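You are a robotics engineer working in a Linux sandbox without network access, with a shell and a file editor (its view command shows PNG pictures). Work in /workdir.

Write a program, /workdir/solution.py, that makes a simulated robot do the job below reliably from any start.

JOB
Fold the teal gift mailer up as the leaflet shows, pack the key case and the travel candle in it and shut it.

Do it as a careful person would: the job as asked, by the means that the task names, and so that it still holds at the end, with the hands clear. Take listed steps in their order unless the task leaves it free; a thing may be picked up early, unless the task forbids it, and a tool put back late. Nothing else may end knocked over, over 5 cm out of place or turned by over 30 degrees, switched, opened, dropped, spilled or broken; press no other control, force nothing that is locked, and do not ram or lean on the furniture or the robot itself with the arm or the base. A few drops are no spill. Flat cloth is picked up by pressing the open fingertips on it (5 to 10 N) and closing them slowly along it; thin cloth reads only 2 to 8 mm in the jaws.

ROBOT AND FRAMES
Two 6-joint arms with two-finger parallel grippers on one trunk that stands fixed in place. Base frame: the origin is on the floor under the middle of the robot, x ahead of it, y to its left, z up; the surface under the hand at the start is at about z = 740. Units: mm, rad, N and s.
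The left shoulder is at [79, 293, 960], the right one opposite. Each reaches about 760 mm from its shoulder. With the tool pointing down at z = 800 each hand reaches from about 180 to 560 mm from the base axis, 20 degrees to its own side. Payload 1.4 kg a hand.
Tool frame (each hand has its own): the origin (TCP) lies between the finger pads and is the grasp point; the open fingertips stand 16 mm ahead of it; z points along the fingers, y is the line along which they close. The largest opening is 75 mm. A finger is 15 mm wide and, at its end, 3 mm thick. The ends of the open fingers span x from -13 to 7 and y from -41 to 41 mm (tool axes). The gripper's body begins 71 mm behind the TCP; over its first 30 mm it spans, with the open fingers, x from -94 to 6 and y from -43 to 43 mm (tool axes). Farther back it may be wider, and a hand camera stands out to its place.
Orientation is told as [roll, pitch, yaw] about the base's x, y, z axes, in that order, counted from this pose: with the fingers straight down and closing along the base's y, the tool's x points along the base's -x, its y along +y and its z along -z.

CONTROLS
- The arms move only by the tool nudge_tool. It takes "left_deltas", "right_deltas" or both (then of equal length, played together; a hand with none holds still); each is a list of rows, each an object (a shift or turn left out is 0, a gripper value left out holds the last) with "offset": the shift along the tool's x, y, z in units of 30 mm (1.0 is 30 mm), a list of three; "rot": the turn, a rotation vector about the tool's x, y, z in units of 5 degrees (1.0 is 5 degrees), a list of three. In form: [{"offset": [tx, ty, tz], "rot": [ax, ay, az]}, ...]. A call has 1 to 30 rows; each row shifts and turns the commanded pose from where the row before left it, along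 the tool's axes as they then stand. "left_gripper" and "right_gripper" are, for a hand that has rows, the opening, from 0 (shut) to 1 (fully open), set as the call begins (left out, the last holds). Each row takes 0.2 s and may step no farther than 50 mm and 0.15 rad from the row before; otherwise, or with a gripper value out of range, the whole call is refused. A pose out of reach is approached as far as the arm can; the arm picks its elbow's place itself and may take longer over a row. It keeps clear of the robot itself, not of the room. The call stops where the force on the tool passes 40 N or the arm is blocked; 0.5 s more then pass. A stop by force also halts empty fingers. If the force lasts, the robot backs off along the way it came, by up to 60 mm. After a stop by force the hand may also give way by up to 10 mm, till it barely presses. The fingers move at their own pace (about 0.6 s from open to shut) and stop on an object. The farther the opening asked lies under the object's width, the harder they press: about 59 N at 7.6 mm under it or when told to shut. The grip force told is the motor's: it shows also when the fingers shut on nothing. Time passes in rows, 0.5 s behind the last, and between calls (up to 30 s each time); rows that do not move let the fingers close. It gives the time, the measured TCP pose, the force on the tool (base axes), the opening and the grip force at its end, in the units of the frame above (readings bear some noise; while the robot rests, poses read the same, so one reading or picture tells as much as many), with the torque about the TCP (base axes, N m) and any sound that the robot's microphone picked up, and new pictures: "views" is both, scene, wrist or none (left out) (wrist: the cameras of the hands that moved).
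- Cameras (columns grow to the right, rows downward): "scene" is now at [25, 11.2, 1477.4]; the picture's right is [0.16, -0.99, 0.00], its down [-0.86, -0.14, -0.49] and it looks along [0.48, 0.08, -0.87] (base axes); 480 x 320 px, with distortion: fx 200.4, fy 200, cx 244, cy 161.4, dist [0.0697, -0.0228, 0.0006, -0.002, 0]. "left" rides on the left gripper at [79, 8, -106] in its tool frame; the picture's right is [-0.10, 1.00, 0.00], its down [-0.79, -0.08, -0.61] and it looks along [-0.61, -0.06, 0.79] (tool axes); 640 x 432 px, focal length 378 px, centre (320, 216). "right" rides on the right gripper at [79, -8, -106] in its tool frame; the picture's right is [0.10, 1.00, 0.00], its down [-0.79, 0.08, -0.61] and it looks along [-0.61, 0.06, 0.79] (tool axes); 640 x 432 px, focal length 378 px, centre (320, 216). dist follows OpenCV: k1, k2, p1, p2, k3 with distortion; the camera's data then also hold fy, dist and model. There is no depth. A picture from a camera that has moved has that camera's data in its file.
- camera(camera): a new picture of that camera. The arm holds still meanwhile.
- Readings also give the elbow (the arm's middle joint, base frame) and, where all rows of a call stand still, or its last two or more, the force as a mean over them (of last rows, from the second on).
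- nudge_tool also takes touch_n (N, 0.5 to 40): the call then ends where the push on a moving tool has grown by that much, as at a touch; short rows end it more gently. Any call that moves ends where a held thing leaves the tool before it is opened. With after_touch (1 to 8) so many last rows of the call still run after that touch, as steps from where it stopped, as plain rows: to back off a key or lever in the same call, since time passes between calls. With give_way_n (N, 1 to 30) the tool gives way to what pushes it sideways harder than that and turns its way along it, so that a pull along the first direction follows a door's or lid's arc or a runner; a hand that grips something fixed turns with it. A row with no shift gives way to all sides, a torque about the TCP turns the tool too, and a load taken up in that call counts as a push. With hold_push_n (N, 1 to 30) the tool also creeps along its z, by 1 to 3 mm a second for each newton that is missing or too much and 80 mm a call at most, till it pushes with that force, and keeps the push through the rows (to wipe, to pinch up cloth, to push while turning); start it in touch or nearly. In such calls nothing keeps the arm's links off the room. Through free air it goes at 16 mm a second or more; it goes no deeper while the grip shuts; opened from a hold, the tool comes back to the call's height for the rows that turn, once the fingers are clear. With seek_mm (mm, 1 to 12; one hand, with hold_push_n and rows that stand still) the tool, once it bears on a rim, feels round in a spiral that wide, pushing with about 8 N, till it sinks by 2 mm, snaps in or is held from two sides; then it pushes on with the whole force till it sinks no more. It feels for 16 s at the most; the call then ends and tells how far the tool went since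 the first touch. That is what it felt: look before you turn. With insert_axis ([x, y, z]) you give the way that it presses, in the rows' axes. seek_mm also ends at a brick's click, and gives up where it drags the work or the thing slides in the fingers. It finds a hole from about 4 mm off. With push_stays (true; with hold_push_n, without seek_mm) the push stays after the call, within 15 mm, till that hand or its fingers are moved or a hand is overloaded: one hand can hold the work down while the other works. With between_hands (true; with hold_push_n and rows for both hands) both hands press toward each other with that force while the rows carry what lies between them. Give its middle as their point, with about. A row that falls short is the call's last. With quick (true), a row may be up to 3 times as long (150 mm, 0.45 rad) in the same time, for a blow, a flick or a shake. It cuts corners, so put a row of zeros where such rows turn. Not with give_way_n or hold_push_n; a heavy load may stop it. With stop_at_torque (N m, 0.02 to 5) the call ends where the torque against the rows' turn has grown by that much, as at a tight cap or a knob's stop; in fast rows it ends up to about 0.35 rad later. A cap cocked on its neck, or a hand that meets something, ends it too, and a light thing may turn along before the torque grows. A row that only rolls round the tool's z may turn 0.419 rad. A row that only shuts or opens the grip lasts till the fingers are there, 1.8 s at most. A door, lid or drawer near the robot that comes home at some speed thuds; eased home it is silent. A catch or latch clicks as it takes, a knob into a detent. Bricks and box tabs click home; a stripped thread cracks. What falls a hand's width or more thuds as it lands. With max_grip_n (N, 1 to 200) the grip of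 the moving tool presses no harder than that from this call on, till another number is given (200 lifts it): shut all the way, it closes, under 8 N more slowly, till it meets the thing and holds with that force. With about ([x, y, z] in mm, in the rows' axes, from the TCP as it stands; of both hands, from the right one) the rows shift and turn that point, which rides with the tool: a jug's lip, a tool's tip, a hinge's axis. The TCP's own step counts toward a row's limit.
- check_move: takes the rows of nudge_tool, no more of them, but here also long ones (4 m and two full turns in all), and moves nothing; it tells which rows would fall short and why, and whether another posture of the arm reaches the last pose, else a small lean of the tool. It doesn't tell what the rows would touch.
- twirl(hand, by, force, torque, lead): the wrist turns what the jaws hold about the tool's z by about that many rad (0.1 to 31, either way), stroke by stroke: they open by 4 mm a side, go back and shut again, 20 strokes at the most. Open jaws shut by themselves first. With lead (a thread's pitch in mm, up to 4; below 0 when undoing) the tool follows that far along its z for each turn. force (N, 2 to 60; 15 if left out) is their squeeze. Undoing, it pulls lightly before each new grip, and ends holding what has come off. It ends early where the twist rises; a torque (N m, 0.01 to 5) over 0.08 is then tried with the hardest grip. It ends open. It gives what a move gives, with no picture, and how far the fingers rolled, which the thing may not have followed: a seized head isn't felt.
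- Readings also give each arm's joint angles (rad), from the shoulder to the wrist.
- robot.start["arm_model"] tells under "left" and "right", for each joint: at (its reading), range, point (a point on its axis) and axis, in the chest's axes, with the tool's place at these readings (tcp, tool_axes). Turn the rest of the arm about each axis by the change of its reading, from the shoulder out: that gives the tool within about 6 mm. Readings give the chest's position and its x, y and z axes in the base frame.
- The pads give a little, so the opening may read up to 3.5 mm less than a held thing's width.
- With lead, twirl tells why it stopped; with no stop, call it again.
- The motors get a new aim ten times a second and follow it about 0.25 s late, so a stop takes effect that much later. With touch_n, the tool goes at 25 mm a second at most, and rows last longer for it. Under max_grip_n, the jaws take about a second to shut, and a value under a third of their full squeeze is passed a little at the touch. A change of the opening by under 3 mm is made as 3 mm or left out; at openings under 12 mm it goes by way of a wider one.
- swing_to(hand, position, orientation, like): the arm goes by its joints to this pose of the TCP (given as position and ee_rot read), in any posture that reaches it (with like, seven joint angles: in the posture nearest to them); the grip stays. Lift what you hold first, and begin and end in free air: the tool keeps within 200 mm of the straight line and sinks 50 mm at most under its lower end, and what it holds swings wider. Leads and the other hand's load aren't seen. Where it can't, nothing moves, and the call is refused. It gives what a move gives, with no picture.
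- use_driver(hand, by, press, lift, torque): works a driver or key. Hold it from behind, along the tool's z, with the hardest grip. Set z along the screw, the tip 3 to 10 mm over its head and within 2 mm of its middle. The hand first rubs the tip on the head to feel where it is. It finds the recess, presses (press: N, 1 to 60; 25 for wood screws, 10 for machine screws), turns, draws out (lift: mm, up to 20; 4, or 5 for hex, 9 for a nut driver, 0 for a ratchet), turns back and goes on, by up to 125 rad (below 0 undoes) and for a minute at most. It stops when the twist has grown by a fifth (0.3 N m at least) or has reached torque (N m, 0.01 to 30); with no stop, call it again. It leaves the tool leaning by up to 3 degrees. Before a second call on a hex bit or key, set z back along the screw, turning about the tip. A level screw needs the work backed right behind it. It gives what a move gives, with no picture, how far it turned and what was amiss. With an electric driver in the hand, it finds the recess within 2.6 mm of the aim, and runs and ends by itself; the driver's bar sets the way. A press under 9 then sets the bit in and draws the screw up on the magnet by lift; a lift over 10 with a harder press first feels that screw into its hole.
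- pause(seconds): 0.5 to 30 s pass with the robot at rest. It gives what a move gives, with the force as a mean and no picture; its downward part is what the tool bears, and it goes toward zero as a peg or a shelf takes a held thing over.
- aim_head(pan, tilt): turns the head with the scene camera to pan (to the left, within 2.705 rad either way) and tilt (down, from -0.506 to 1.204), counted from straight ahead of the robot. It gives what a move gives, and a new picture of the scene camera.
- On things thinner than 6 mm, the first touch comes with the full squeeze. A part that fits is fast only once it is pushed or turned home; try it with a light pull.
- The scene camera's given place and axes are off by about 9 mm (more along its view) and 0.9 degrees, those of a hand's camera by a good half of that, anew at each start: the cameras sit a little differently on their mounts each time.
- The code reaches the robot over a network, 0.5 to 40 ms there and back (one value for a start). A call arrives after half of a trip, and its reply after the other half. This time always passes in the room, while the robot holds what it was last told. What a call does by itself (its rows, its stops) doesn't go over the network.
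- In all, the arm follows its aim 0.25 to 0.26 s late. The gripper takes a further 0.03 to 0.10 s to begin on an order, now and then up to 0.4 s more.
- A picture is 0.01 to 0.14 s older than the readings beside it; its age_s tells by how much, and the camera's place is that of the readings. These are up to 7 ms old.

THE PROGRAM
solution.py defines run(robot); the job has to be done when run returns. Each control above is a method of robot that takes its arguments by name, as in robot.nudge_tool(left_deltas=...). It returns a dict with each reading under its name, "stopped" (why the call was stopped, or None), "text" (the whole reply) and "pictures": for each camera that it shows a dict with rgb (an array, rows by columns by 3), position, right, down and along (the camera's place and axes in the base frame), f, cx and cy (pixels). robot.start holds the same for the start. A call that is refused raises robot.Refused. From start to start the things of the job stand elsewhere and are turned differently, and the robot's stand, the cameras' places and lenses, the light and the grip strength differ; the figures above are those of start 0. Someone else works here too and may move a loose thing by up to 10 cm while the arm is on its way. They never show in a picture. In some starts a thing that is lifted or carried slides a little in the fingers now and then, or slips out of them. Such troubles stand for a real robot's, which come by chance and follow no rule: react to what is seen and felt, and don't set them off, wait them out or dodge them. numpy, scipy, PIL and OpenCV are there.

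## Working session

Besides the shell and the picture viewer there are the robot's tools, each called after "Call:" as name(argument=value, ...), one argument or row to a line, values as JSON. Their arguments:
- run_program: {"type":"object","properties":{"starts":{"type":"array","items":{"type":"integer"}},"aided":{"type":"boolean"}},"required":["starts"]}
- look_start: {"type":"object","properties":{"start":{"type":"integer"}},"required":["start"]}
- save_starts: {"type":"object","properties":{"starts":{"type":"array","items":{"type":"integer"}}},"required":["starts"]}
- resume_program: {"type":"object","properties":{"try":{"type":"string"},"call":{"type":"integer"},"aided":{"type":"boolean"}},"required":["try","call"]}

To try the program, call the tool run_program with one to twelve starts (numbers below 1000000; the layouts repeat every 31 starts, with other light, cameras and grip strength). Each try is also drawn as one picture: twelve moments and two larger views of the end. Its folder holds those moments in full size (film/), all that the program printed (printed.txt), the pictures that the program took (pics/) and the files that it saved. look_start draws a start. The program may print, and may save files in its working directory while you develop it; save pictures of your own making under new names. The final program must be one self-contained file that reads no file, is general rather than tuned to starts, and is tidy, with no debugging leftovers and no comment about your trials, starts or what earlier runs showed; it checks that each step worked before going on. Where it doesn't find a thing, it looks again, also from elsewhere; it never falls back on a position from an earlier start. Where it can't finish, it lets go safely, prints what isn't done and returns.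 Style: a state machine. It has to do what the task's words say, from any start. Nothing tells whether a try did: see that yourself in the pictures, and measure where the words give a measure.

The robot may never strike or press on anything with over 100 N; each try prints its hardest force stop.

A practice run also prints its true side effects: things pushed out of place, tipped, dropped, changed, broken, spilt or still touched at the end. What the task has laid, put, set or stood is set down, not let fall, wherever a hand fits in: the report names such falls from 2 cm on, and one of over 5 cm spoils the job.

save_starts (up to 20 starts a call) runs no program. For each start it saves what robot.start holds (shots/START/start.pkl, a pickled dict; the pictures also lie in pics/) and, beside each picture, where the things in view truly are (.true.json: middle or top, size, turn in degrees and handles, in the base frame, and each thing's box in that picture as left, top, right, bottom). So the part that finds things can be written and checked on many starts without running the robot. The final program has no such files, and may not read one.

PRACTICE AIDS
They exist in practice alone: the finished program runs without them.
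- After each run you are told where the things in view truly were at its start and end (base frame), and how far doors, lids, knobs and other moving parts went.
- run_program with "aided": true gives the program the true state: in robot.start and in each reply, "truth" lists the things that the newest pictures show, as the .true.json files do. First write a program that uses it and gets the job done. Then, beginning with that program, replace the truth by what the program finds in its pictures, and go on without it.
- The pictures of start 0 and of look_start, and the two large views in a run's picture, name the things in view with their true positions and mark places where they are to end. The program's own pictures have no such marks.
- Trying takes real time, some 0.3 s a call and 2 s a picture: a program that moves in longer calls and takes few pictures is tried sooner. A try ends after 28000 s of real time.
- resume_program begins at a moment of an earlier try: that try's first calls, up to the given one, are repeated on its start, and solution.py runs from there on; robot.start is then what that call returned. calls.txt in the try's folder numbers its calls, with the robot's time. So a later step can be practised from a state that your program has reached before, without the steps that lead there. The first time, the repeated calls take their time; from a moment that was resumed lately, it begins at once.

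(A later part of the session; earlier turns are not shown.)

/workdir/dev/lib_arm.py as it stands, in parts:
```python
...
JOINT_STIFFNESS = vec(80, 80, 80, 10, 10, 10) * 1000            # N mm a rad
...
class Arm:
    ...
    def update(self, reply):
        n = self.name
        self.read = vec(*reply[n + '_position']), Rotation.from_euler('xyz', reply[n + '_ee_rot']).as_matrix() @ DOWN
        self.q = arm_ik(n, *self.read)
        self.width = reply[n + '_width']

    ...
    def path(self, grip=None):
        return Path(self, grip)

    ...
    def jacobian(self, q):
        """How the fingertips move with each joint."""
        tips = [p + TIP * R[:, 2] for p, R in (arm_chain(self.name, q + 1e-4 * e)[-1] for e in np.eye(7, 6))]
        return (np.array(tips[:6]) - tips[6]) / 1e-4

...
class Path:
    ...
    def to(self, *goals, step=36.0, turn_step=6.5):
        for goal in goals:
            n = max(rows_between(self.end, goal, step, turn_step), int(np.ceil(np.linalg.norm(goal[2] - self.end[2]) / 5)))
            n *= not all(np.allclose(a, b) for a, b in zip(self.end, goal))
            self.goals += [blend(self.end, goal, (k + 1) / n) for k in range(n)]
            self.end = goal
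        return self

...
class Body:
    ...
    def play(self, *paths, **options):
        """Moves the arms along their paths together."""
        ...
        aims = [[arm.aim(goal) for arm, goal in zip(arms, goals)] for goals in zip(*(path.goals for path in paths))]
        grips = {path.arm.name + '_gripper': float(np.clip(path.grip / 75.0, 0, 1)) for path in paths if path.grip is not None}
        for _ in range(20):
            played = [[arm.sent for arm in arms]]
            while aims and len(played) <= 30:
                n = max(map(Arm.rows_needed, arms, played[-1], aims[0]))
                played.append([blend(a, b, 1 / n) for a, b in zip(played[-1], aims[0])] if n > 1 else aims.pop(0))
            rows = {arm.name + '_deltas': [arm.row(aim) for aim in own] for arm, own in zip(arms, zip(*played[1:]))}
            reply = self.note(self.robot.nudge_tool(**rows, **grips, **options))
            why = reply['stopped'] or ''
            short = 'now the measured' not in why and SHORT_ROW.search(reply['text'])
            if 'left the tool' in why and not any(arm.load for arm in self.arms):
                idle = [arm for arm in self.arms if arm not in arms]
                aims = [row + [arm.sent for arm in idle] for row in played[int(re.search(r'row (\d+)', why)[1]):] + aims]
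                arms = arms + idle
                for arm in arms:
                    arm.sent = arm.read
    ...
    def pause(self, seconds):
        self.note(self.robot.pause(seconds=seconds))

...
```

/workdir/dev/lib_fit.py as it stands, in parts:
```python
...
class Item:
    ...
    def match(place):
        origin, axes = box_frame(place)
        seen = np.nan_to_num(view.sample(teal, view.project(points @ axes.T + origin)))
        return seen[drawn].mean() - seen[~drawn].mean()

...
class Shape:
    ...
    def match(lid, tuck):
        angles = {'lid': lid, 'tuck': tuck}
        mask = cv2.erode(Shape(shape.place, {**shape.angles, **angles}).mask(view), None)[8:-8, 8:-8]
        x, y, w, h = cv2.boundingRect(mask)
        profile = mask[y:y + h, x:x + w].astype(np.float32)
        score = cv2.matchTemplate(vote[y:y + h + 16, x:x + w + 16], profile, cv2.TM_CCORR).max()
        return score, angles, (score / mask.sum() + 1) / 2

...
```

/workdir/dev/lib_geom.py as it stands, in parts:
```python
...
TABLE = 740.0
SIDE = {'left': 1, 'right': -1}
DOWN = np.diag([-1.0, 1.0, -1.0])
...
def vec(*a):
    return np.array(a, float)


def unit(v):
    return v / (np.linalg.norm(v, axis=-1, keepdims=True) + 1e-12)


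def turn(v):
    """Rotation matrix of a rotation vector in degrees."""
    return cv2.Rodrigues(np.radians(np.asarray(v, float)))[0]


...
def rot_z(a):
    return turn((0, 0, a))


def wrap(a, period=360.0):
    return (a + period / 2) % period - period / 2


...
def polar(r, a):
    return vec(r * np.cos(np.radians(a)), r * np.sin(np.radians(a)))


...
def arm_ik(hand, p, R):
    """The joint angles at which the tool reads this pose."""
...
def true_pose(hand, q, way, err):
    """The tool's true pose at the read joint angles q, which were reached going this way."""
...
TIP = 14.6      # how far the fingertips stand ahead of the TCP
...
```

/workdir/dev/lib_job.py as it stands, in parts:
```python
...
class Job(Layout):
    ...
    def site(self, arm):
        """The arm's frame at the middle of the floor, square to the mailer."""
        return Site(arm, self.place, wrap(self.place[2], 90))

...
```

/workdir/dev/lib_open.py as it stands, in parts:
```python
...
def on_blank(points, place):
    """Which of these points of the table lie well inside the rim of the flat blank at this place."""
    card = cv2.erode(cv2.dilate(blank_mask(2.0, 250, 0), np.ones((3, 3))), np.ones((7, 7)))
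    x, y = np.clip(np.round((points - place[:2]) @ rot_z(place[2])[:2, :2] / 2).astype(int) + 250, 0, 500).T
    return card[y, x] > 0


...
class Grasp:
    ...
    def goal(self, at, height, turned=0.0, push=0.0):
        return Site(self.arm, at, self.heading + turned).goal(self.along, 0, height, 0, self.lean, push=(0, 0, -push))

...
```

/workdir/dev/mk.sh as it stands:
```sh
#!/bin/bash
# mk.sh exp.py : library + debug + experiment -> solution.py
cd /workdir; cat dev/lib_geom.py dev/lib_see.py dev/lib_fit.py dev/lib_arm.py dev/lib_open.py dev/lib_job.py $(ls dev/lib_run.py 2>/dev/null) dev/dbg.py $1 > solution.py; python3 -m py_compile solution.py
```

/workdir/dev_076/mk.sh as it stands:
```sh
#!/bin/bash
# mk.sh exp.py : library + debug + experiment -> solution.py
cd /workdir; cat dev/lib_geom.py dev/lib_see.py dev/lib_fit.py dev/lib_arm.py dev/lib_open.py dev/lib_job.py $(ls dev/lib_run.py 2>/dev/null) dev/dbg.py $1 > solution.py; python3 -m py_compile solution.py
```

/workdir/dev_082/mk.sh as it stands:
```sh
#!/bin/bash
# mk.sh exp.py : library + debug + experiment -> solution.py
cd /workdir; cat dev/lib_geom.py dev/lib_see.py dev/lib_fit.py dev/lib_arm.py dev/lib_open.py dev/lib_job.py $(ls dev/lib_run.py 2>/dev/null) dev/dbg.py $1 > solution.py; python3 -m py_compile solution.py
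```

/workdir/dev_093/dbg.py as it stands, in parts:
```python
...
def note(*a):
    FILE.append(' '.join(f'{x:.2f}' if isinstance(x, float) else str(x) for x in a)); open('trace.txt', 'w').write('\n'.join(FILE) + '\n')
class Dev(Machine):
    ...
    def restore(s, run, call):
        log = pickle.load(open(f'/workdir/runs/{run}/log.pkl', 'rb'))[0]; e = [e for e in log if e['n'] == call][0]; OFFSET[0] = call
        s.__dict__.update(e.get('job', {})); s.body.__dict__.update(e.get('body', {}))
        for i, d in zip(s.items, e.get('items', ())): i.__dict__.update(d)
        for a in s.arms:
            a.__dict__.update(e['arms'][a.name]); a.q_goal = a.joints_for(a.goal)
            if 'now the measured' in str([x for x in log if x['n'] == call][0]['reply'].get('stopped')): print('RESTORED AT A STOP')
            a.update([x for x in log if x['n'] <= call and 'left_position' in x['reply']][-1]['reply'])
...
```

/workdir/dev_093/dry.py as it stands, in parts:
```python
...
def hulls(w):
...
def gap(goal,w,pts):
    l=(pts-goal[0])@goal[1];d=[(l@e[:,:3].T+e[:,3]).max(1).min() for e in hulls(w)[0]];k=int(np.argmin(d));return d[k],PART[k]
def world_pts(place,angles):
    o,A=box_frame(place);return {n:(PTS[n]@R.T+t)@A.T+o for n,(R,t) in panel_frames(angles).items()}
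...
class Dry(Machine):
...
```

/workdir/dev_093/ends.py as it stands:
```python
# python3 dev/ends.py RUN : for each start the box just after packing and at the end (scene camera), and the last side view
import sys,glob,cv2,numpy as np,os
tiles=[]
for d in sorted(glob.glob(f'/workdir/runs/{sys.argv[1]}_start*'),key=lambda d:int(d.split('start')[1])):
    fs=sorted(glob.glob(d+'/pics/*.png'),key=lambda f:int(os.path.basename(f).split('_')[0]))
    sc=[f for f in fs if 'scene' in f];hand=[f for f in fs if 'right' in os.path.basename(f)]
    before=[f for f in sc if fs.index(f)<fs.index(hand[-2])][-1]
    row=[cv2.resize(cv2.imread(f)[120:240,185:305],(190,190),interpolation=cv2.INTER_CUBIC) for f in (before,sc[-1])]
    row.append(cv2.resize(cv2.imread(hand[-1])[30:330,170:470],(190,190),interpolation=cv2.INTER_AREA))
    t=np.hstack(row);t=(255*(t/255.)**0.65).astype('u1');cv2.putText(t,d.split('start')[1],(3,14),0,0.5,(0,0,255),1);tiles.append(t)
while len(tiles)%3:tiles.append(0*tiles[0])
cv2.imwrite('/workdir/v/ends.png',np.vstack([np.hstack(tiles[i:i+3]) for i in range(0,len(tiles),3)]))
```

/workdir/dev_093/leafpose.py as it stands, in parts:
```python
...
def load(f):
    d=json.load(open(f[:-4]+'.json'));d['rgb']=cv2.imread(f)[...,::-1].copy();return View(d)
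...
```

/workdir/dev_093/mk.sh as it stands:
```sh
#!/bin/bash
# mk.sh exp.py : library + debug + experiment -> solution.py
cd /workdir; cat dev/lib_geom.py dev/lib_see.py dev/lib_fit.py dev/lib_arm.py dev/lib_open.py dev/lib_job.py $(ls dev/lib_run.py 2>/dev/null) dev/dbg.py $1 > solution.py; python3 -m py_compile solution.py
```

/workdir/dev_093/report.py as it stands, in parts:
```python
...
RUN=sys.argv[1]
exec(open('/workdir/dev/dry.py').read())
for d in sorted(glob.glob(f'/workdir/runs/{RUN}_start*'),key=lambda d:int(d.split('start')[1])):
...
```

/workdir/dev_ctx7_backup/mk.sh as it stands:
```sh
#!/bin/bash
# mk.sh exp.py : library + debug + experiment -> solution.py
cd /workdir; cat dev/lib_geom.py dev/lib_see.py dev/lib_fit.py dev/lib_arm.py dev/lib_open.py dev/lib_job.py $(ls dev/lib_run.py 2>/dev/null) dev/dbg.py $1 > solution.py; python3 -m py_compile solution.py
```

```bash
cd /workdir && cat > dev/y.py <<'E'
def experiment(j):
    j.restore('094_start66',383)
    np.set_printoptions(precision=3)
    a=j.right; hold=j.site(a)
    def backing(lid):
        u, w = np.interp(lid, (24, 34), (61, 53.3)), np.interp(lid, (8, 34), (115, 18))
        return hold.goal(u, w, 38, -35, 14, 50, (6.5, 0))
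    beside = hold.goal(30, 180, 70, -15, 14, 35)
    def say(k): print(k,(a.read[0]).round(),'off',(a.read[0]-a.sent[0]).round(),'q',np.round(a.q,2),'dq',a.q-arm_ik('right',*a.sent),j.body.reply['right_contact_force'])
    say('start')
    goals=a.path().to(backing(24),backing(0)).to(beside,step=14).goals
    for k,g in enumerate(goals):
        p=a.path();p.goals=[g]
        try:j.play(p)
        except Failure as e:print(e)
        say(k)
    j.body.pause(2);say('pause')
E
bash dev/mk.sh dev/y.py; python3 dev/ends.py 094
```

```text
(no output)
```

Call:
resume_program(
  try="094_start66",
  call=383,
  aided=true,
)

```text
start 66: the program ran to its end; ended at 717 s after 12 calls; force stops 0; side effects: gift lid is still touched; gift flap is still touched; picture: runs/095_start66/film.png
truly, at the start (base frame, mm): teal gift mailer middle [466.0, -114.0, 741.0], turned -114.0 degrees; key case middle [356.0, 83.0, 748.0], turned 35.0 degrees; teal gift mailer inside top [470.0, -116.0, 743.0], turned -114.0 degrees; travel candle middle [307.0, -342.0, 749.0], turned -115.0 degrees; teal gift mailer left front ear middle [437.0, 16.0, 741.0], turned to -0.0 degrees (shut 90.0, open 0.0); teal gift mailer front wall middle [392.0, -81.0, 741.0], turned to 0.0 degrees (shut 90.0, open 0.0); teal gift mailer right front ear middle [350.0, -180.0, 741.0], turned to -0.0 degrees (shut 90.0, open 0.0); teal gift mailer right inner wall middle [392.0, -281.0, 741.0], turned to -0.0 degrees (shut 90.0, open 0.0); teal gift mailer right wall top middle [405.0, -252.0, 741.0], turned to -0.0 degrees (shut 90.0, open 0.0); teal gift mailer right outer wall middle [418.0, -222.0, 741.0], turned to -0.0 degrees (shut 90.0, open 0.0); teal gift mailer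 right back ear middle [495.0, -245.0, 741.0], turned to 0.0 degrees (shut 90.0, open 0.0); teal gift mailer left outer wall middle [514.0, -6.0, 741.0], turned to -0.0 degrees (shut 90.0, open 0.0); teal gift mailer left wall top middle [527.0, 24.0, 741.0], turned to -0.0 degrees (shut 90.0, open 0.0); teal gift mailer left inner wall middle [540.0, 53.0, 741.0], turned to -0.0 degrees (shut 90.0, open 0.0); teal gift mailer back wall middle [540.0, -147.0, 741.0], turned to -0.0 degrees (shut 90.0, open 0.0); teal gift mailer right lid wing middle [573.0, -269.0, 741.0], turned to 0.0 degrees (shut 90.0, open 0.0)
truly, at the end (base frame, mm): teal gift mailer middle [381.0, 25.0, 741.0], turned -88.0 degrees; key case middle [381.0, 51.0, 751.0], turned 2.0 degrees; teal gift mailer inside top [385.0, 25.0, 743.0], turned -88.0 degrees; travel candle middle [375.0, -5.0, 752.0], turned -103.0 degrees; teal gift mailer tuck flap middle [348.0, 24.0, 828.0], turned to 124.0 degrees (shut 90.0, open 0.0); teal gift mailer lid middle [389.0, 26.0, 827.0], turned to 56.2 degrees (shut 90.0, open 0.0); teal gift mailer left lid wing middle [375.0, 101.0, 809.0], turned to 93.0 degrees (shut 90.0, open 0.0); teal gift mailer front wall middle [329.0, 23.0, 771.0], turned to 89.5 degrees (shut 90.0, open 0.0); teal gift mailer left wall top middle [378.0, 110.0, 800.0], turned to 93.5 degrees (shut 90.0, open 0.0); teal gift mailer right lid wing middle [380.0, -50.0, 809.0], turned to 95.1 degrees (shut 90.0, open 0.0); teal gift mailer left inner wall middle [378.0, 107.0, 771.0], turned to 85.8 degrees (shut 90.0, open 0.0); teal gift mailer left front ear middle [349.0, 109.0, 770.0], turned to 89.4 degrees (shut 90.0, open 0.0); teal gift mailer back wall middle [432.0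, 27.0, 771.0], turned to 91.2 degrees (shut 90.0, open 0.0); teal gift mailer left outer wall middle [378.0, 114.0, 771.0], turned to 89.5 degrees (shut 90.0, open 0.0); teal gift mailer right wall top middle [384.0, -60.0, 800.0], turned to 92.5 degrees (shut 90.0, open 0.0); teal gift mailer left back ear middle [406.0, 111.0, 769.0], turned to 89.5 degrees (shut 90.0, open 0.0)
truly, parts that move: teal gift mailer left front ear turns from 90 (shut) to 0 (open) degrees: -0 at the start, -11.7 to 149.1 on the way, 89.4 at the end; teal gift mailer front wall turns from 90 (shut) to 0 (open) degrees: 0 at the start, 0 to 140.4 on the way, 89.5 at the end; teal gift mailer right front ear turns from 90 (shut) to 0 (open) degrees: -0 at the start, -11.7 to 149.8 on the way, 89.4 at the end; teal gift mailer right inner wall turns from 90 (shut) to 0 (open) degrees: -0 at the start, -0 to 109.5 on the way, 86.8 at the end; teal gift mailer right wall top turns from 90 (shut) to 0 (open) degrees: -0 at the start, -0 to 99.1 on the way, 92.5 at the end; teal gift mailer right outer wall turns from 90 (shut) to 0 (open) degrees: -0 at the start, -0 to 90.4 on the way, 89.5 at the end; teal gift mailer right back ear turns from 90 (shut) to 0 (open) degrees: 0 at the start, -4.9 to 141.8 on the way, 89.5 at the end; teal gift mailer left outer wall turns from 90 (shut) to 0 (open) degrees: -0 at the start, -0 to 90.5 on the way, 89.5 at the end
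start [462. -14. 800.] off [-2. -2. -5.] q [ 0.35  1.33  0.66  1.17  0.65 -0.07] dq [-0.     0.012 -0.007  0.011  0.009 -0.005] [-0.7, -1.2, 0.2]
0 [465. -36. 794.] off [-1.  3.  1.] q [ 0.31  1.37  0.61  1.26  0.65 -0.13] dq [ 0.01   0.007 -0.023  0.017  0.012  0.006] [-9.9, -0.8, 1.0]
1 [470. -54. 794.] off [-0.  3. -0.] q [ 0.27  1.4   0.57  1.32  0.65 -0.19] dq [ 0.009  0.013 -0.033  0.017  0.013  0.007] [1.7, 0.3, 0.1]
2 [465. -85. 793.] off [ -7.   1. -13.] q [ 0.21  1.37  0.63  1.38  0.65 -0.28] dq [ 0.008  0.043 -0.023  0.023  0.007  0.002] [-5.1, 0.4, -0.3]
3 [ 467. -113.  796.] off [ -5.   3. -11.] q [ 0.16  1.38  0.63  1.44  0.66 -0.37] dq [ 0.008  0.044 -0.033  0.024 -0.001  0.003] [1.5, 0.6, -2.6]
4 [ 468. -120.  805.] off [-1.  4. -4.] q [ 0.14  1.2   0.91  1.23  0.68 -0.31] dq [ 0.009  0.013 -0.009 -0.002 -0.004 -0.014] [-0.8, 0.6, -0.3]
stopped in row 1 (right hand): the arm was blocked; the commanded pose is now the measured one
5 [ 450. -130.  795.] off [0. 0. 0.] q [ 0.13  1.11  1.13  1.1   0.72 -0.25] dq [0. 0. 0. 0. 0. 0.] [-9.2, 0.2, 0.4]
6 [ 458. -140.  814.] off [ 2.  2. -2.] q [ 0.11  1.    1.22  1.01  0.75 -0.19] dq [ 0.003  0.016 -0.02   0.008 -0.008 -0.01 ] [7.1, -0.6, -2.5]
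7 [ 458. -148.  822.] off [8. 3. 2.] q [ 0.1   0.91  1.33  0.92  0.79 -0.14] dq [ 0.004  0.011 -0.034 -0.    -0.006 -0.003] [8.6, -0.1, -1.0]
8 [ 450. -157.  824.] off [7. 3. 1.] q [ 0.08  0.83  1.45  0.84  0.82 -0.09] dq [ 0.002  0.013 -0.028 -0.003 -0.011 -0.006] [7.0, -0.7, -2.2]
9 [ 443. -165.  828.] off [7. 4. 1.] q [ 0.07  0.76  1.54  0.78  0.86 -0.05] dq [ 0.007  0.014 -0.03   0.002 -0.007 -0.003] [5.2, -0.3, -0.8]
10 [ 438. -175.  832.] off [7. 3. 2.] q [ 0.06  0.69  1.63  0.72  0.9  -0.01] dq [ 0.004  0.012 -0.027 -0.002 -0.007 -0.003] [5.6, 0.5, -1.7]
pause [ 438. -175.  832.] off [7. 3. 1.] q [ 0.06  0.69  1.63  0.72  0.9  -0.01] dq [ 0.004  0.013 -0.028  0.    -0.007 -0.003] [5.4, -0.9, -1.3]
```

View /workdir/v/ends.png

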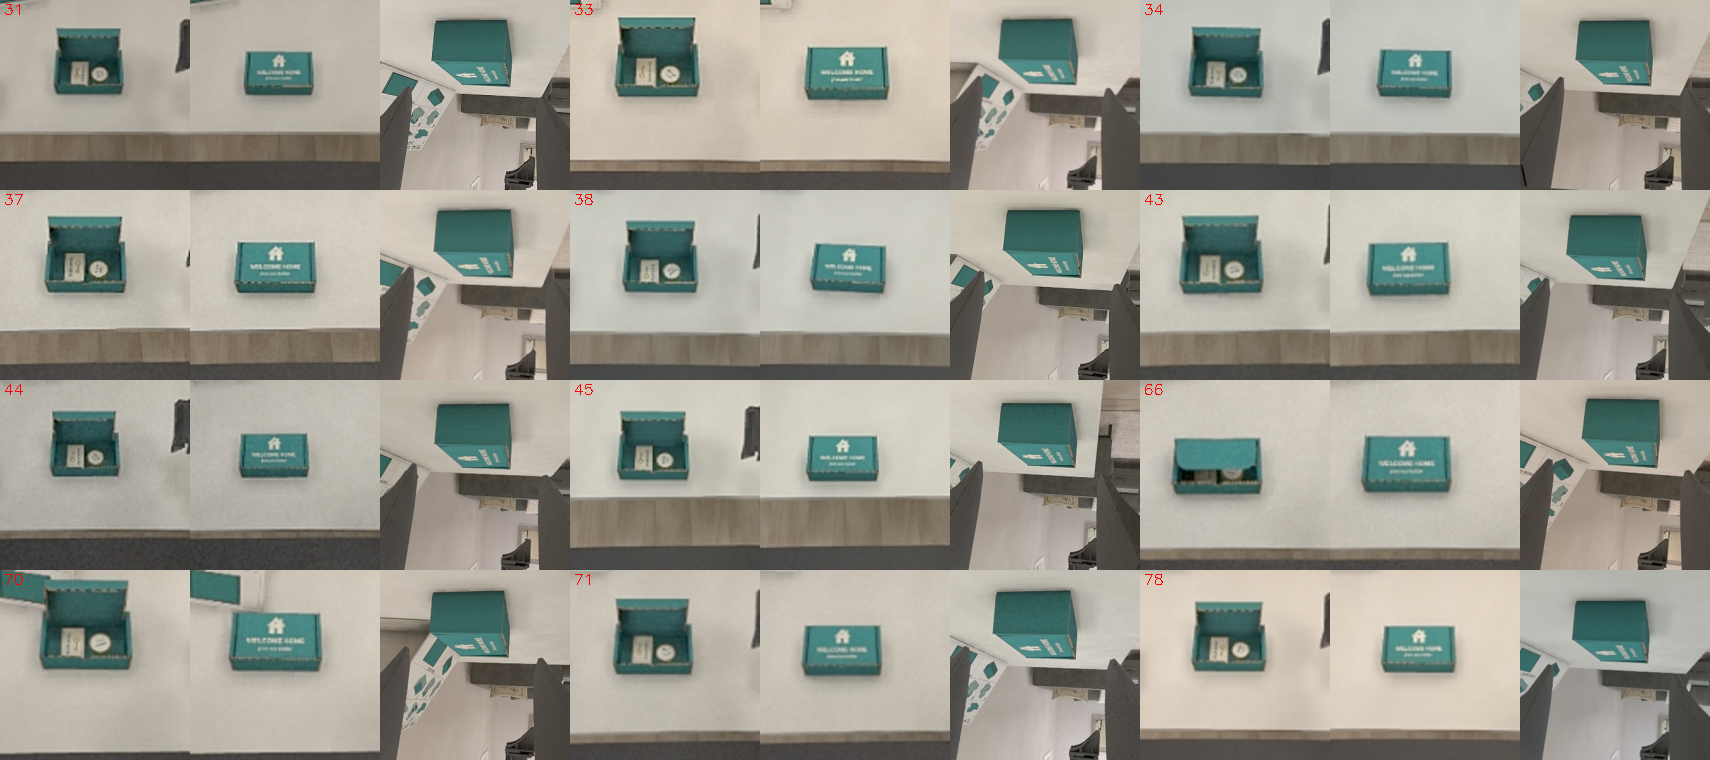

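```bash
cd /workdir && cat > /tmp/w6.py <<'E'
exec(open('/workdir/dev/dry.py').read())
import glob
def rowsof(e,h):
    rows=e['kw'].get(h+'_deltas');p,R=e['arms'][h]['sent'];out=[(p,R)]
    for r in rows[::-1]:
        R=R@turn(vec(*r['rot'])*5).T;p=p-R@vec(*r['offset'])*30;out.append((p,R))
    return out[::-1]
for f in sorted(glob.glob(f'/workdir/runs/{sys.argv[1]}*/log.pkl')):
    L,P=pickle.load(open(f,'rb'));T=open(f.replace('log.pkl','trace.txt')).read().split('\n');st=[(int(t.split()[1]),t.split()[2]) for t in T if t.startswith('==')];m={}
    for e in L:
        if e['name']!='nudge_tool':continue
        state=[s for n,s in st if n<e['n']][-1]
        for h in SIDE:
            if h+'_deltas' in e['kw']:
                q=min(arm_ik(h,*g)[2] for g in rowsof(e,h));k=state+'/'+h[0];m[k]=min(m.get(k,9),q)
    print(f[14:25],' '.join(f'{k}:{v:.2f}' for k,v in m.items() if v<1.0))
E
python3 /tmp/w6.py 094; awk '/== .* right_wall/{f=1} f' runs/094_start71/trace.txt | head -22 | cut -c1-170; grep -n "upright " runs/094_start*/trace.txt | grep -c . ; for s in 31 33 34 37 38 43 44 45 66 70 71 78; do echo $s $(grep -A3 "let go" runs/094_start$s/trace.txt | grep fit | grep -o "\] 0\.[0-9]* [0-9]* [0-9]* \|o[LR]=[0-9]*" | tr '\n' ' '); done
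```

```text
094_start31 back_wall/r:0.98 left_wall/r:0.90 shut/r:0.80
094_start33 line_up/l:0.54 line_up/r:0.58 left_wall/r:0.98 shut/r:0.91
094_start34 line_up/l:0.60 back_wall/r:0.99 left_wall/r:0.92 shut/r:0.83
094_start37 survey/r:0.86 line_up/l:0.70 line_up/r:0.51 back_wall/r:0.98 left_wall/r:0.79 shut/r:0.83
094_start38 line_up/r:0.81 back_wall/r:0.85 left_wall/r:0.81 shut/r:0.68
094_start43 survey/l:0.90 clear_table/l:0.82 clear_table/r:0.97 calibrate/l:0.95
094_start44 survey/l:0.99 line_up/l:0.51 line_up/r:0.72 calibrate/l:0.98 left_wall/r:0.89 shut/r:0.87
094_start45 line_up/l:0.68 line_up/r:0.55 calibrate/l:0.94 left_wall/r:0.88 shut/r:0.81
094_start66 survey/l:0.69 line_up/l:0.78 line_up/r:0.53 calibrate/l:0.84 back_wall/r:1.00 left_wall/r:0.62 shut/r:0.48
094_start70 line_up/l:0.84 calibrate/l:0.69 front_wall/l:0.82 back_wall/l:0.91 shut/r:0.98
094_start71 line_up/l:0.79 line_up/r:0.61 calibrate/l:0.96 back_wall/r:0.97 left_wall/r:0.83 shut/r:0.83
094_start78 line_up/l:0.54 line_up/r:0.74 calibrate/l:0.93 shut/r:0.88
== 204 right_wall
206 439s fit [427.4   4.3 -92.3] 0.82 fr=88 ba=90 oL=90 tL=92 iL=87 feL=89 beL=89 feR=88 beR=84 | [421.6  -0.  -93. ] 
213 454s under [-22.  203.1  14.3] fr=88 ba=90 oL=90 tL=92 iL=87 feL=89 beL=89 oR=5 tR=5 iR=5 feR=88 | [421.6   0.  -93. ] 
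214 457s upright fr=88 ba=90 oL=90 tL=92 iL=87 feL=89 beL=89 oR=76 tR=8 iR=7 feR=88 | [421.6   0.  -93. ] 
215 458s let go fr=88 ba=90 oL=90 tL=92 iL=87 feL=89 beL=89 feR=88 | [421.6  -0.  -93. ] 
217 462s fit [429.3   5.5 -93.2] 0.95 88 34 oL=90 tL=92 iL=87 feL=89 beL=89 oR=34 feR=88 beR=84 | [423.7   1.  -93.7] 
219 467s round lid [ 53.7  66.7 104.9] [ 54.4  67.  104.3] fr=88 ba=90 oL=90 tL=92 iL=87 feL=89 beL=89 | [423.6   0.7 -93.7] 
220 470s pinched 2.40 fr=88 ba=90 oL=90 tL=92 iL=87 feL=89 beL=89 | [423.4   1.  -93.6] 1
221 471s lid held [ 48.5  70.1 101.8] fr=88 ba=90 oL=90 tL=92 iL=87 feL=89 beL=89 | [422.    2.  -93.2] 
222 471s fit [427.4   6.  -92.6] 0.95 fr=88 ba=90 oL=90 tL=92 iL=87 feL=89 beL=89 | [422.    2.  -93.2] 
FAIL 223 stopped in row 11 (right hand): the force on the tool passed its limit at 40 N (the readings are from after the stop); the commanded pose is now the measured one
== 231 right_wall
232 488s fit [427.9   5.9 -92.8] 0.96 88 33 -0  | [423.   1. -93.] 
234 494s round lid [ 53.6  67.  105.1] [ 54.4  67.  104.3] fr=88 ba=90 oL=90 tL=92 iL=87 feL=89 beL=89 beR=84 | [422.7   1.  -93.3] 
235 497s pinched 2.40 fr=88 ba=90 oL=90 tL=92 iL=87 feL=89 beL=89 beR=84 | [425.1   2.  -93.7] 1
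236 498s lid held [ 52.4  67.9 108.1] fr=88 ba=90 li=2 oL=90 tL=92 iL=87 feL=89 beL=89 beR=84 | [426.4   2.  -93.6] 
237 498s fit [432.   6. -93.] 0.94 fr=88 ba=90 li=2 oL=90 tL=92 iL=87 feL=89 beL=89 beR=84 | [426.4   2.  -93.6] 
239 504s upright li=2 oL=90 tL=92 iL=87 beL=89 oR=90 tR=5 iR=4 feR=90 beR=90 | [426.3   2.  -93.7] 
240 506s rolled [-15.7  48.5  89. ] li=2 oL=90 tL=92 iL=87 beL=89 oR=90 tR=48 iR=13 feR=90 beR=90 | [426.3   2.  -93.7] 
241 508s rolled [-15.2  45.1  54.5] fr=88 li=2 tL=92 iL=87 beL=89 oR=87 tR=96 iR=11 feR=89 beR=89 | [426.3   1.9 -93.6] 
242 509s down [-15.1  46.7  45.8] fr=88 li=2 tL=92 iL=87 beL=89 oR=87 tR=94 iR=25 feR=89 beR=89 | [426.3   1.9 -93.6] 
243 510s closing [-11.5  44.5  37.9] 47.90 fr=88 li=2 tL=92 iL=87 beL=89 oR=88 tR=99 iR=27 feR=89 beR=89 | [426.1   1.  -93.3] 
48
31 ] 0.96 69 34 oL=34 ] 0.95 88 35 oL=90 oR=34 ] 0.95 102
33 ] 0.99 69 35 oL=35 ] 0.93 89 35 oL=90 oR=34
34 ] 0.99 70 33 oL=34 ] 0.95 88 34 oL=90 oR=34 ] 0.96 120
37 ] 0.97 68 35 oL=34 ] 0.97 88 36 oL=90 oR=35 ] 0.96 107
38 ] 0.94 69 34 oL=34 ] 0.95 88 34 oL=90 oR=34
43 ] 0.97 70 33 oL=34 ] 0.92 89 34 oL=90 oR=34
44 ] 0.99 69 35 oL=34 ] 0.96 88 35 oL=90 oR=35
45 ] 0.98 69 35 oL=34 ] 0.96 88 35 oL=90 oR=35 ] 0.96 113
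66 ] 0.98 69 34 oL=34 ] 0.95 88 35 oL=90 oR=35 ] 0.95 136 103 oL=90
70 ] 0.95 71 34 oL=34 ] 0.91 88 35 oL=90 oR=34 ] 0.91 134
71 ] 0.99 69 35 oL=35 ] 0.95 88 34 oL=90 oR=34
78 ] 0.97 72 34 oL=34 ] 0.96 88 35 oL=90 oR=35 ] 0.93 124
```

```bash
cd /workdir && cat > /tmp/w7.py <<'E'
exec(open('/workdir/dev/dry.py').read())
import glob
def rowsof(e,h):
    rows=e['kw'].get(h+'_deltas');p,R=e['arms'][h]['sent'];out=[(p,R)]
    for r in rows[::-1]:
        R=R@turn(vec(*r['rot'])*5).T;p=p-R@vec(*r['offset'])*30;out.append((p,R))
    return out[::-1]
tip=lambda g:g[0]+TIP*g[1][:,2]
J=Dry((0,0,0))
for f in sorted(glob.glob(f'/workdir/runs/{sys.argv[1]}*/log.pkl')):
    L,P=pickle.load(open(f,'rb'));T=open(f.replace('log.pkl','trace.txt')).read().split('\n');st=[(int(t.split()[1]),t.split()[2]) for t in T if t.startswith('==')]
    bl=[(int(t.split()[0]),np.array(re.search(r'\[([^\]]*)\]',t)[1].split(),float)) for t in T if re.match(r'\d+ \d+s blank',t)]
    for e in L:
        if e['name']!='nudge_tool' or [s for n,s in st if n<e['n']][-1]!='line_up' or not any(a['goal'][2].any() for a in e['arms'].values()):continue
        b0=[p for n,p in bl if n<e['n']][-1];b1=[p for n,p in bl if n>e['n']][0];txt=f"{f[18:25]} {e['n']} turn {wrap(b1[2]-b0[2]):.0f}"
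        for h in SIDE:
            if h+'_deltas' not in e['kw']:continue
            a=getattr(J,h);a.err=e['arms'][h]['err'];r=e['reply'];W=rowsof(e,h);rd=vec(*r[h+'_position']),Rotation.from_euler('xyz',r[h+'_ee_rot']).as_matrix()@DOWN
            q=arm_ik(h,*rd);t=tip(true_pose(h,q,0,a.err));t0=tip(true_pose(h,arm_ik(h,*W[0]),0,a.err));Jq=a.jacobian(q);C=Jq.T@(Jq/JOINT_STIFFNESS[:,None]);d=unit((tip(W[-1])-tip(W[-3]))*(1,1,0))
            l0=(t0[:2]-b0[:2])@rot_z(b0[2])[:2,:2];l1=(t[:2]-b1[:2])@rot_z(b1[2])[:2,:2]
            txt+=f" | {h[0]} at {l0.round()} slip {(l1-l0).round()} on {int(on_blank(t[None,:2],b1)[0])} lock {d@C[:,2]/C[2,2]:.2f} q3 {q[2]:.2f} F {np.round(r[h+'_contact_force'])}"
        print(txt,'STOP' if r['stopped'] else '')
E
python3 /tmp/w7.py 094 | cut -c1-200
cat > /tmp/w8.py <<'E'
exec(open('/workdir/dev/dry.py').read())
j=Dry((420,0,-90));j.angles.update({'front':88,'back':91,('outer',1):34});a=j.right;W=world_pts(j.place,j.angles);flap=np.concatenate([W[k,1] for k in ('outer','top','inner')])
for roll in (38,30,24):
  for ang,rad in ((20,145),(24,106),(27,106),(32,106)):
    g=j.site(a).goal(-26,*(polar(rad,ang)+(88.2,1.3)),0,25,roll,(0,-32.5));P=hulls(60)[1]@g[1].T+g[0]
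    print(roll,ang,rad,'low %.1f'%(P[:,2].min()-TABLE),'flap gap %.1f'%(gap(g,60,flap)[0]-1.3),gap(g,60,flap)[1])
E
python3 /tmp/w8.py
```

```text
start31 47 turn 10 | l at [110. -70.] slip [-21.  28.] on 1 lock 0.00 q3 1.78 F [-2.  4.  6.] | r at [-31. 229.] slip [-21.  19.] on 1 lock 0.36 q3 1.77 F [-6.  4.  6.] 
start31 53 turn 18 | l at [ 65. -78.] slip [9. 8.] on 1 lock -0.04 q3 1.83 F [5. 0. 5.] | r at [  5. 225.] slip [-17.  11.] on 1 lock 0.87 q3 1.64 F [-6.  1.  5.] 
start33 44 turn -11 | l at [-173.  -28.] slip [ 6. 16.] on 1 lock 0.87 q3 1.52 F [-9.  6.  8.] | r at [179.  -6.] slip [16. 18.] on 1 lock -0.54 q3 2.04 F [-6.  3.  9.] 
start33 50 turn -48 | l at [-176.  -29.] slip [-32.  38.] on 0 lock 0.58 q3 0.60 F [-11.   7.   9.] | r at [ -4. 222.] slip [12.  2.] on 1 lock -0.96 q3 1.72 F [6. 1. 4.] 
start33 56 turn -9 | l at [-55. -81.] slip [-11.  -3.] on 1 lock 0.69 q3 0.96 F [-5.  2.  6.] | r at [-32. 222.] slip [1. 6.] on 1 lock -0.91 q3 1.57 F [5. 1. 5.] 
start34 46 turn -9 | l at [-179.   -5.] slip [12. 11.] on 1 lock 1.10 q3 1.91 F [-4.  6.  9.] | r at [176. -27.] slip [17. -4.] on 1 lock -0.56 q3 2.29 F [3. 2. 4.] 
start34 52 turn -43 | l at [-179.  -29.] slip [-20.  43.] on 1 lock 0.74 q3 0.92 F [-11.   4.   7.] | r at [101.  71.] slip [ -8. -32.] on 1 lock 0.00 q3 2.21 F [ 4. -2.  4.] 
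start34 58 turn -40 | l at [-58. -85.] slip [-35.   7.] on 1 lock 0.69 q3 0.85 F [-11.   3.   6.] | r at [ 34. 223.] slip [ 26. -19.] on 1 lock 0.00 q3 1.99 F [ 4. -2.  5.] 
start34 64 turn -5 | l at [-55. -80.] slip [-5. -5.] on 1 lock 0.62 q3 1.06 F [-10.   2.   6.] | r at [-33. 223.] slip [-0.  3.] on 1 lock -0.64 q3 1.50 F [ 7. -2.  6.] 
start37 46 turn -11 | l at [-172.  -26.] slip [34.  4.] on 1 lock 0.43 q3 1.45 F [-3.  5.  5.] | r at [ 51. 163.] slip [37. 12.] on 1 lock -0.68 q3 1.90 F [5. 2. 4.] 
start37 52 turn -36 | l at [-103.  -78.] slip [-42.  24.] on 0 lock 0.81 q3 1.23 F [0. 0. 0.] | r at [ -1. 222.] slip [0. 2.] on 1 lock -0.83 q3 1.61 F [-5.  0.  1.] STOP
start37 65 turn -12 | l at [-55. -82.] slip [-23.   1.] on 1 lock 0.66 q3 0.92 F [-11.   3.   7.] | r at [  4. 222.] slip [3. 1.] on 1 lock -0.76 q3 1.74 F [ 7. -2.  4.] 
start37 71 turn -2 | l at [-55. -80.] slip [-7. -4.] on 1 lock 0.70 q3 0.99 F [-9.  3.  7.] | r at [-31. 223.] slip [0. 6.] on 1 lock -0.78 q3 1.51 F [ 5. -0.  6.] 
start38 45 turn 9 | l at [176. -18.] slip [-10.  13.] on 1 lock -0.03 q3 1.78 F [5. 2. 6.] | r at [-173.   28.] slip [-20.   2.] on 1 lock -0.09 q3 0.99 F [-2.  3.  5.] 
start38 51 turn 45 | l at [178. -18.] slip [32. 45.] on 0 lock 0.67 q3 1.77 F [ 5. -1.  5.] | r at [  4. 233.] slip [-22.   2.] on 1 lock 0.37 q3 1.62 F [-6.  1.  6.] 
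start38 57 turn 17 | l at [ 65. -79.] slip [9. 6.] on 1 lock -0.53 q3 1.82 F [ 6. -1.  4.] | r at [  6. 226.] slip [-12.   4.] on 1 lock 0.90 q3 1.60 F [-7. -1.  7.] 
start43 62 turn 9 | l at [183. -19.] slip [ -8. -10.] on 1 lock 0.30 q3 1.76 F [-5.  0.  7.] | r at [-30. 230.] slip [-21. -15.] on 1 lock 0.71 q3 1.73 F [-8. -1.  7.] 
start43 68 turn 28 | l at [ 64. -77.] slip [21. 11.] on 1 lock -0.43 q3 1.77 F [ 6. -0.  3.] | r at [-30. 230.] slip [-20.  -3.] on 1 lock 0.91 q3 1.50 F [-7.  0.  5.] 
start44 48 turn -52 | l at [-99. -77.] slip [-17.   3.] on 1 lock 0.60 q3 0.61 F [-11.   6.   8.] | r at [  1. 226.] slip [17. -5.] on 1 lock -1.27 q3 2.10 F [4. 0. 4.] 
start45 45 turn -12 | l at [-98. -73.] slip [15. 23.] on 1 lock 0.52 q3 1.12 F [-5.  5.  6.] | r at [-47. 165.] slip [11. 28.] on 1 lock -0.39 q3 1.49 F [4. 4. 4.] 
start45 51 turn -19 | l at [-55. -82.] slip [-15.   5.] on 1 lock 0.72 q3 0.92 F [-9.  5.  5.] | r at [  3. 222.] slip [9. 6.] on 1 lock -1.00 q3 1.77 F [6. 1. 5.] 
start66 64 turn -11 | l at [-177.  -28.] slip [-1. -5.] on 1 lock -0.85 q3 1.62 F [ 8. -2.  4.] | r at [ 87. 168.] slip [-24.  42.] on 1 lock -0.90 q3 1.60 F [ 3.  0. 12.] 
start66 70 turn -35 | l at [-102.  -78.] slip [-49.  16.] on 0 lock 0.68 q3 0.96 F [-12.   8.  12.] | r at [ -1. 222.] slip [23. -7.] on 1 lock -0.72 q3 1.71 F [ 6. -0.  4.] 
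start66 76 turn -13 | l at [-57. -83.] slip [-32.   3.] on 1 lock 0.68 q3 1.07 F [-10.   4.   6.] | r at [  3. 222.] slip [5. 0.] on 1 lock -0.47 q3 1.71 F [ 7. -4.  6.] 
start66 82 turn -4 | l at [-56. -82.] slip [-12.  -4.] on 1 lock 0.66 q3 0.98 F [-9.  3.  6.] | r at [-31. 223.] slip [-5.  5.] on 1 lock 0.31 q3 1.36 F [-7.  0.  6.] 
start70 76 turn 8 | l at [  2. -71.] slip [-17. -25.] on 1 lock 0.57 q3 0.94 F [-7.  5.  5.] | r at [-99.  79.] slip [-33. -25.] on 0 lock 0.81 q3 1.27 F [-10.  -0.   6.] 
start70 90 turn 26 | l at [122.   1.] slip [71. 53.] on 0 lock 0.00 q3 1.39 F [-1.  6.  7.] | r at [ 42. 232.] slip [-26.   1.] on 1 lock 0.43 q3 1.58 F [-8.  2.  6.] 
start70 107 turn 16 | l at [181. -21.] slip [27. 17.] on 0 lock 0.34 q3 1.30 F [ 5. -2.  4.] | r at [ 42. 226.] slip [-7.  3.] on 1 lock 0.52 q3 1.88 F [-5.  0.  6.] 
start70 113 turn 2 | l at [ 63. -80.] slip [9. 2.] on 1 lock -0.65 q3 1.75 F [5. 0. 6.] | r at [ 41. 224.] slip [-3.  9.] on 1 lock 0.44 q3 1.89 F [3. 1. 6.] 
start71 46 turn 11 | l at [ 29. 228.] slip [  7. -15.] on 1 lock 0.89 q3 1.70 F [-5.  5.  6.] | r at [-125.    3.] slip [ 10. -20.] on 1 lock -0.46 q3 1.68 F [-2.  4.  6.] 
start71 52 turn 46 | l at [ 87. 170.] slip [-24.  14.] on 1 lock -0.08 q3 1.90 F [ 6. -1.  3.] | r at [-180.    5.] slip [  9. -31.] on 1 lock 0.87 q3 1.69 F [-8. -0.  7.] 
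start71 58 turn 50 | l at [175. -20.] slip [ 3. 20.] on 1 lock -0.98 q3 2.12 F [4. 0. 5.] | r at [-174.   29.] slip [ -4. -22.] on 1 lock 0.57 q3 0.85 F [-8. -2.  5.] 
start71 66 turn 46 | l at [179. -18.] slip [26. 36.] on 1 lock 0.62 q3 1.73 F [-1.  6.  7.] | r at [  5. 230.] slip [-22.   2.] on 1 lock 0.28 q3 1.63 F [-8. -0.  7.] 
start71 72 turn 12 | l at [ 65. -79.] slip [3. 0.] on 1 lock -0.53 q3 1.78 F [ 6. -1.  5.] | r at [  4. 224.] slip [-9.  2.] on 1 lock 0.88 q3 1.68 F [-6. -1.  7.] 
start78 46 turn -10 | l at [-172.  -27.] slip [14. 13.] on 1 lock 0.51 q3 1.37 F [-5.  4.  6.] | r at [ 50. 166.] slip [22. 10.] on 1 lock -0.56 q3 1.58 F [7. 4. 5.] 
start78 52 turn -40 | l at [-103.  -78.] slip [-45.  20.] on 0 lock 0.73 q3 0.82 F [-17.   9.  13.] | r at [ -1. 224.] slip [13. -4.] on 1 lock -0.90 q3 1.79 F [7. 0. 5.] 
start78 58 turn -9 | l at [-55. -81.] slip [-20.   0.] on 1 lock 0.63 q3 0.89 F [-9.  3.  6.] | r at [-33. 224.] slip [-1.  2.] on 1 lock 0.33 q3 1.50 F [ 6. -1.  8.] 
start78 64 turn -2 | l at [-55. -80.] slip [-8. -3.] on 1 lock 0.69 q3 0.94 F [-11.   3.   7.] | r at [-33. 225.] slip [-3.  9.] on 1 lock 0.88 q3 1.49 F [-3.  1.  8.] 
38 20 145 low 8.9 flap gap 37.2 tip
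38 24 106 low 2.4 flap gap 6.7 fing
38 27 106 low 7.4 flap gap 2.5 tip
38 32 106 low 15.5 flap gap -3.0 tip
30 20 145 low 16.1 flap gap 37.2 tip
30 24 106 low 9.7 flap gap 3.2 fing
30 27 106 low 14.7 flap gap -0.5 tip
30 32 106 low 22.7 flap gap -3.0 tip
24 20 145 low 22.0 flap gap 36.6 tip
24 24 106 low 15.5 flap gap 0.6 fing
24 27 106 low 20.5 flap gap -2.6 tip
24 32 106 low 28.6 flap gap -2.7 tip
```

```bash
cd /workdir; ls; ls dev; wc -l dev/lib_*.py; md5sum solution.py solution_084.py
```

```text
__pycache__
dev
dev_076
dev_082
dev_083
dev_084
dev_089
dev_093
dev_ctx7_backup
pics
runs
shots
solution.py
solution_084.py
start0
v
dbg.py
dry.py
ends.py
errs.pkl
extra.py
lay.py
leaf.pkl
leaf.py
leaf2.pkl
leafpose.py
lib_arm.py
lib_fit.py
lib_geom.py
lib_job.py
lib_open.py
lib_run.py
lib_see.py
mk.sh
old
report.py
show.py
sweep.py
tidy.py
x.py
y.py
zoom.py
   329 dev/lib_arm.py
   227 dev/lib_fit.py
   188 dev/lib_geom.py
   508 dev/lib_job.py
   349 dev/lib_open.py
   228 dev/lib_run.py
   169 dev/lib_see.py
  1998 total
4637e43117c042f005f40e6d88757bd9  solution.py
68f45917a3309da475e3e140fb96cb7b  solution_084.py
```

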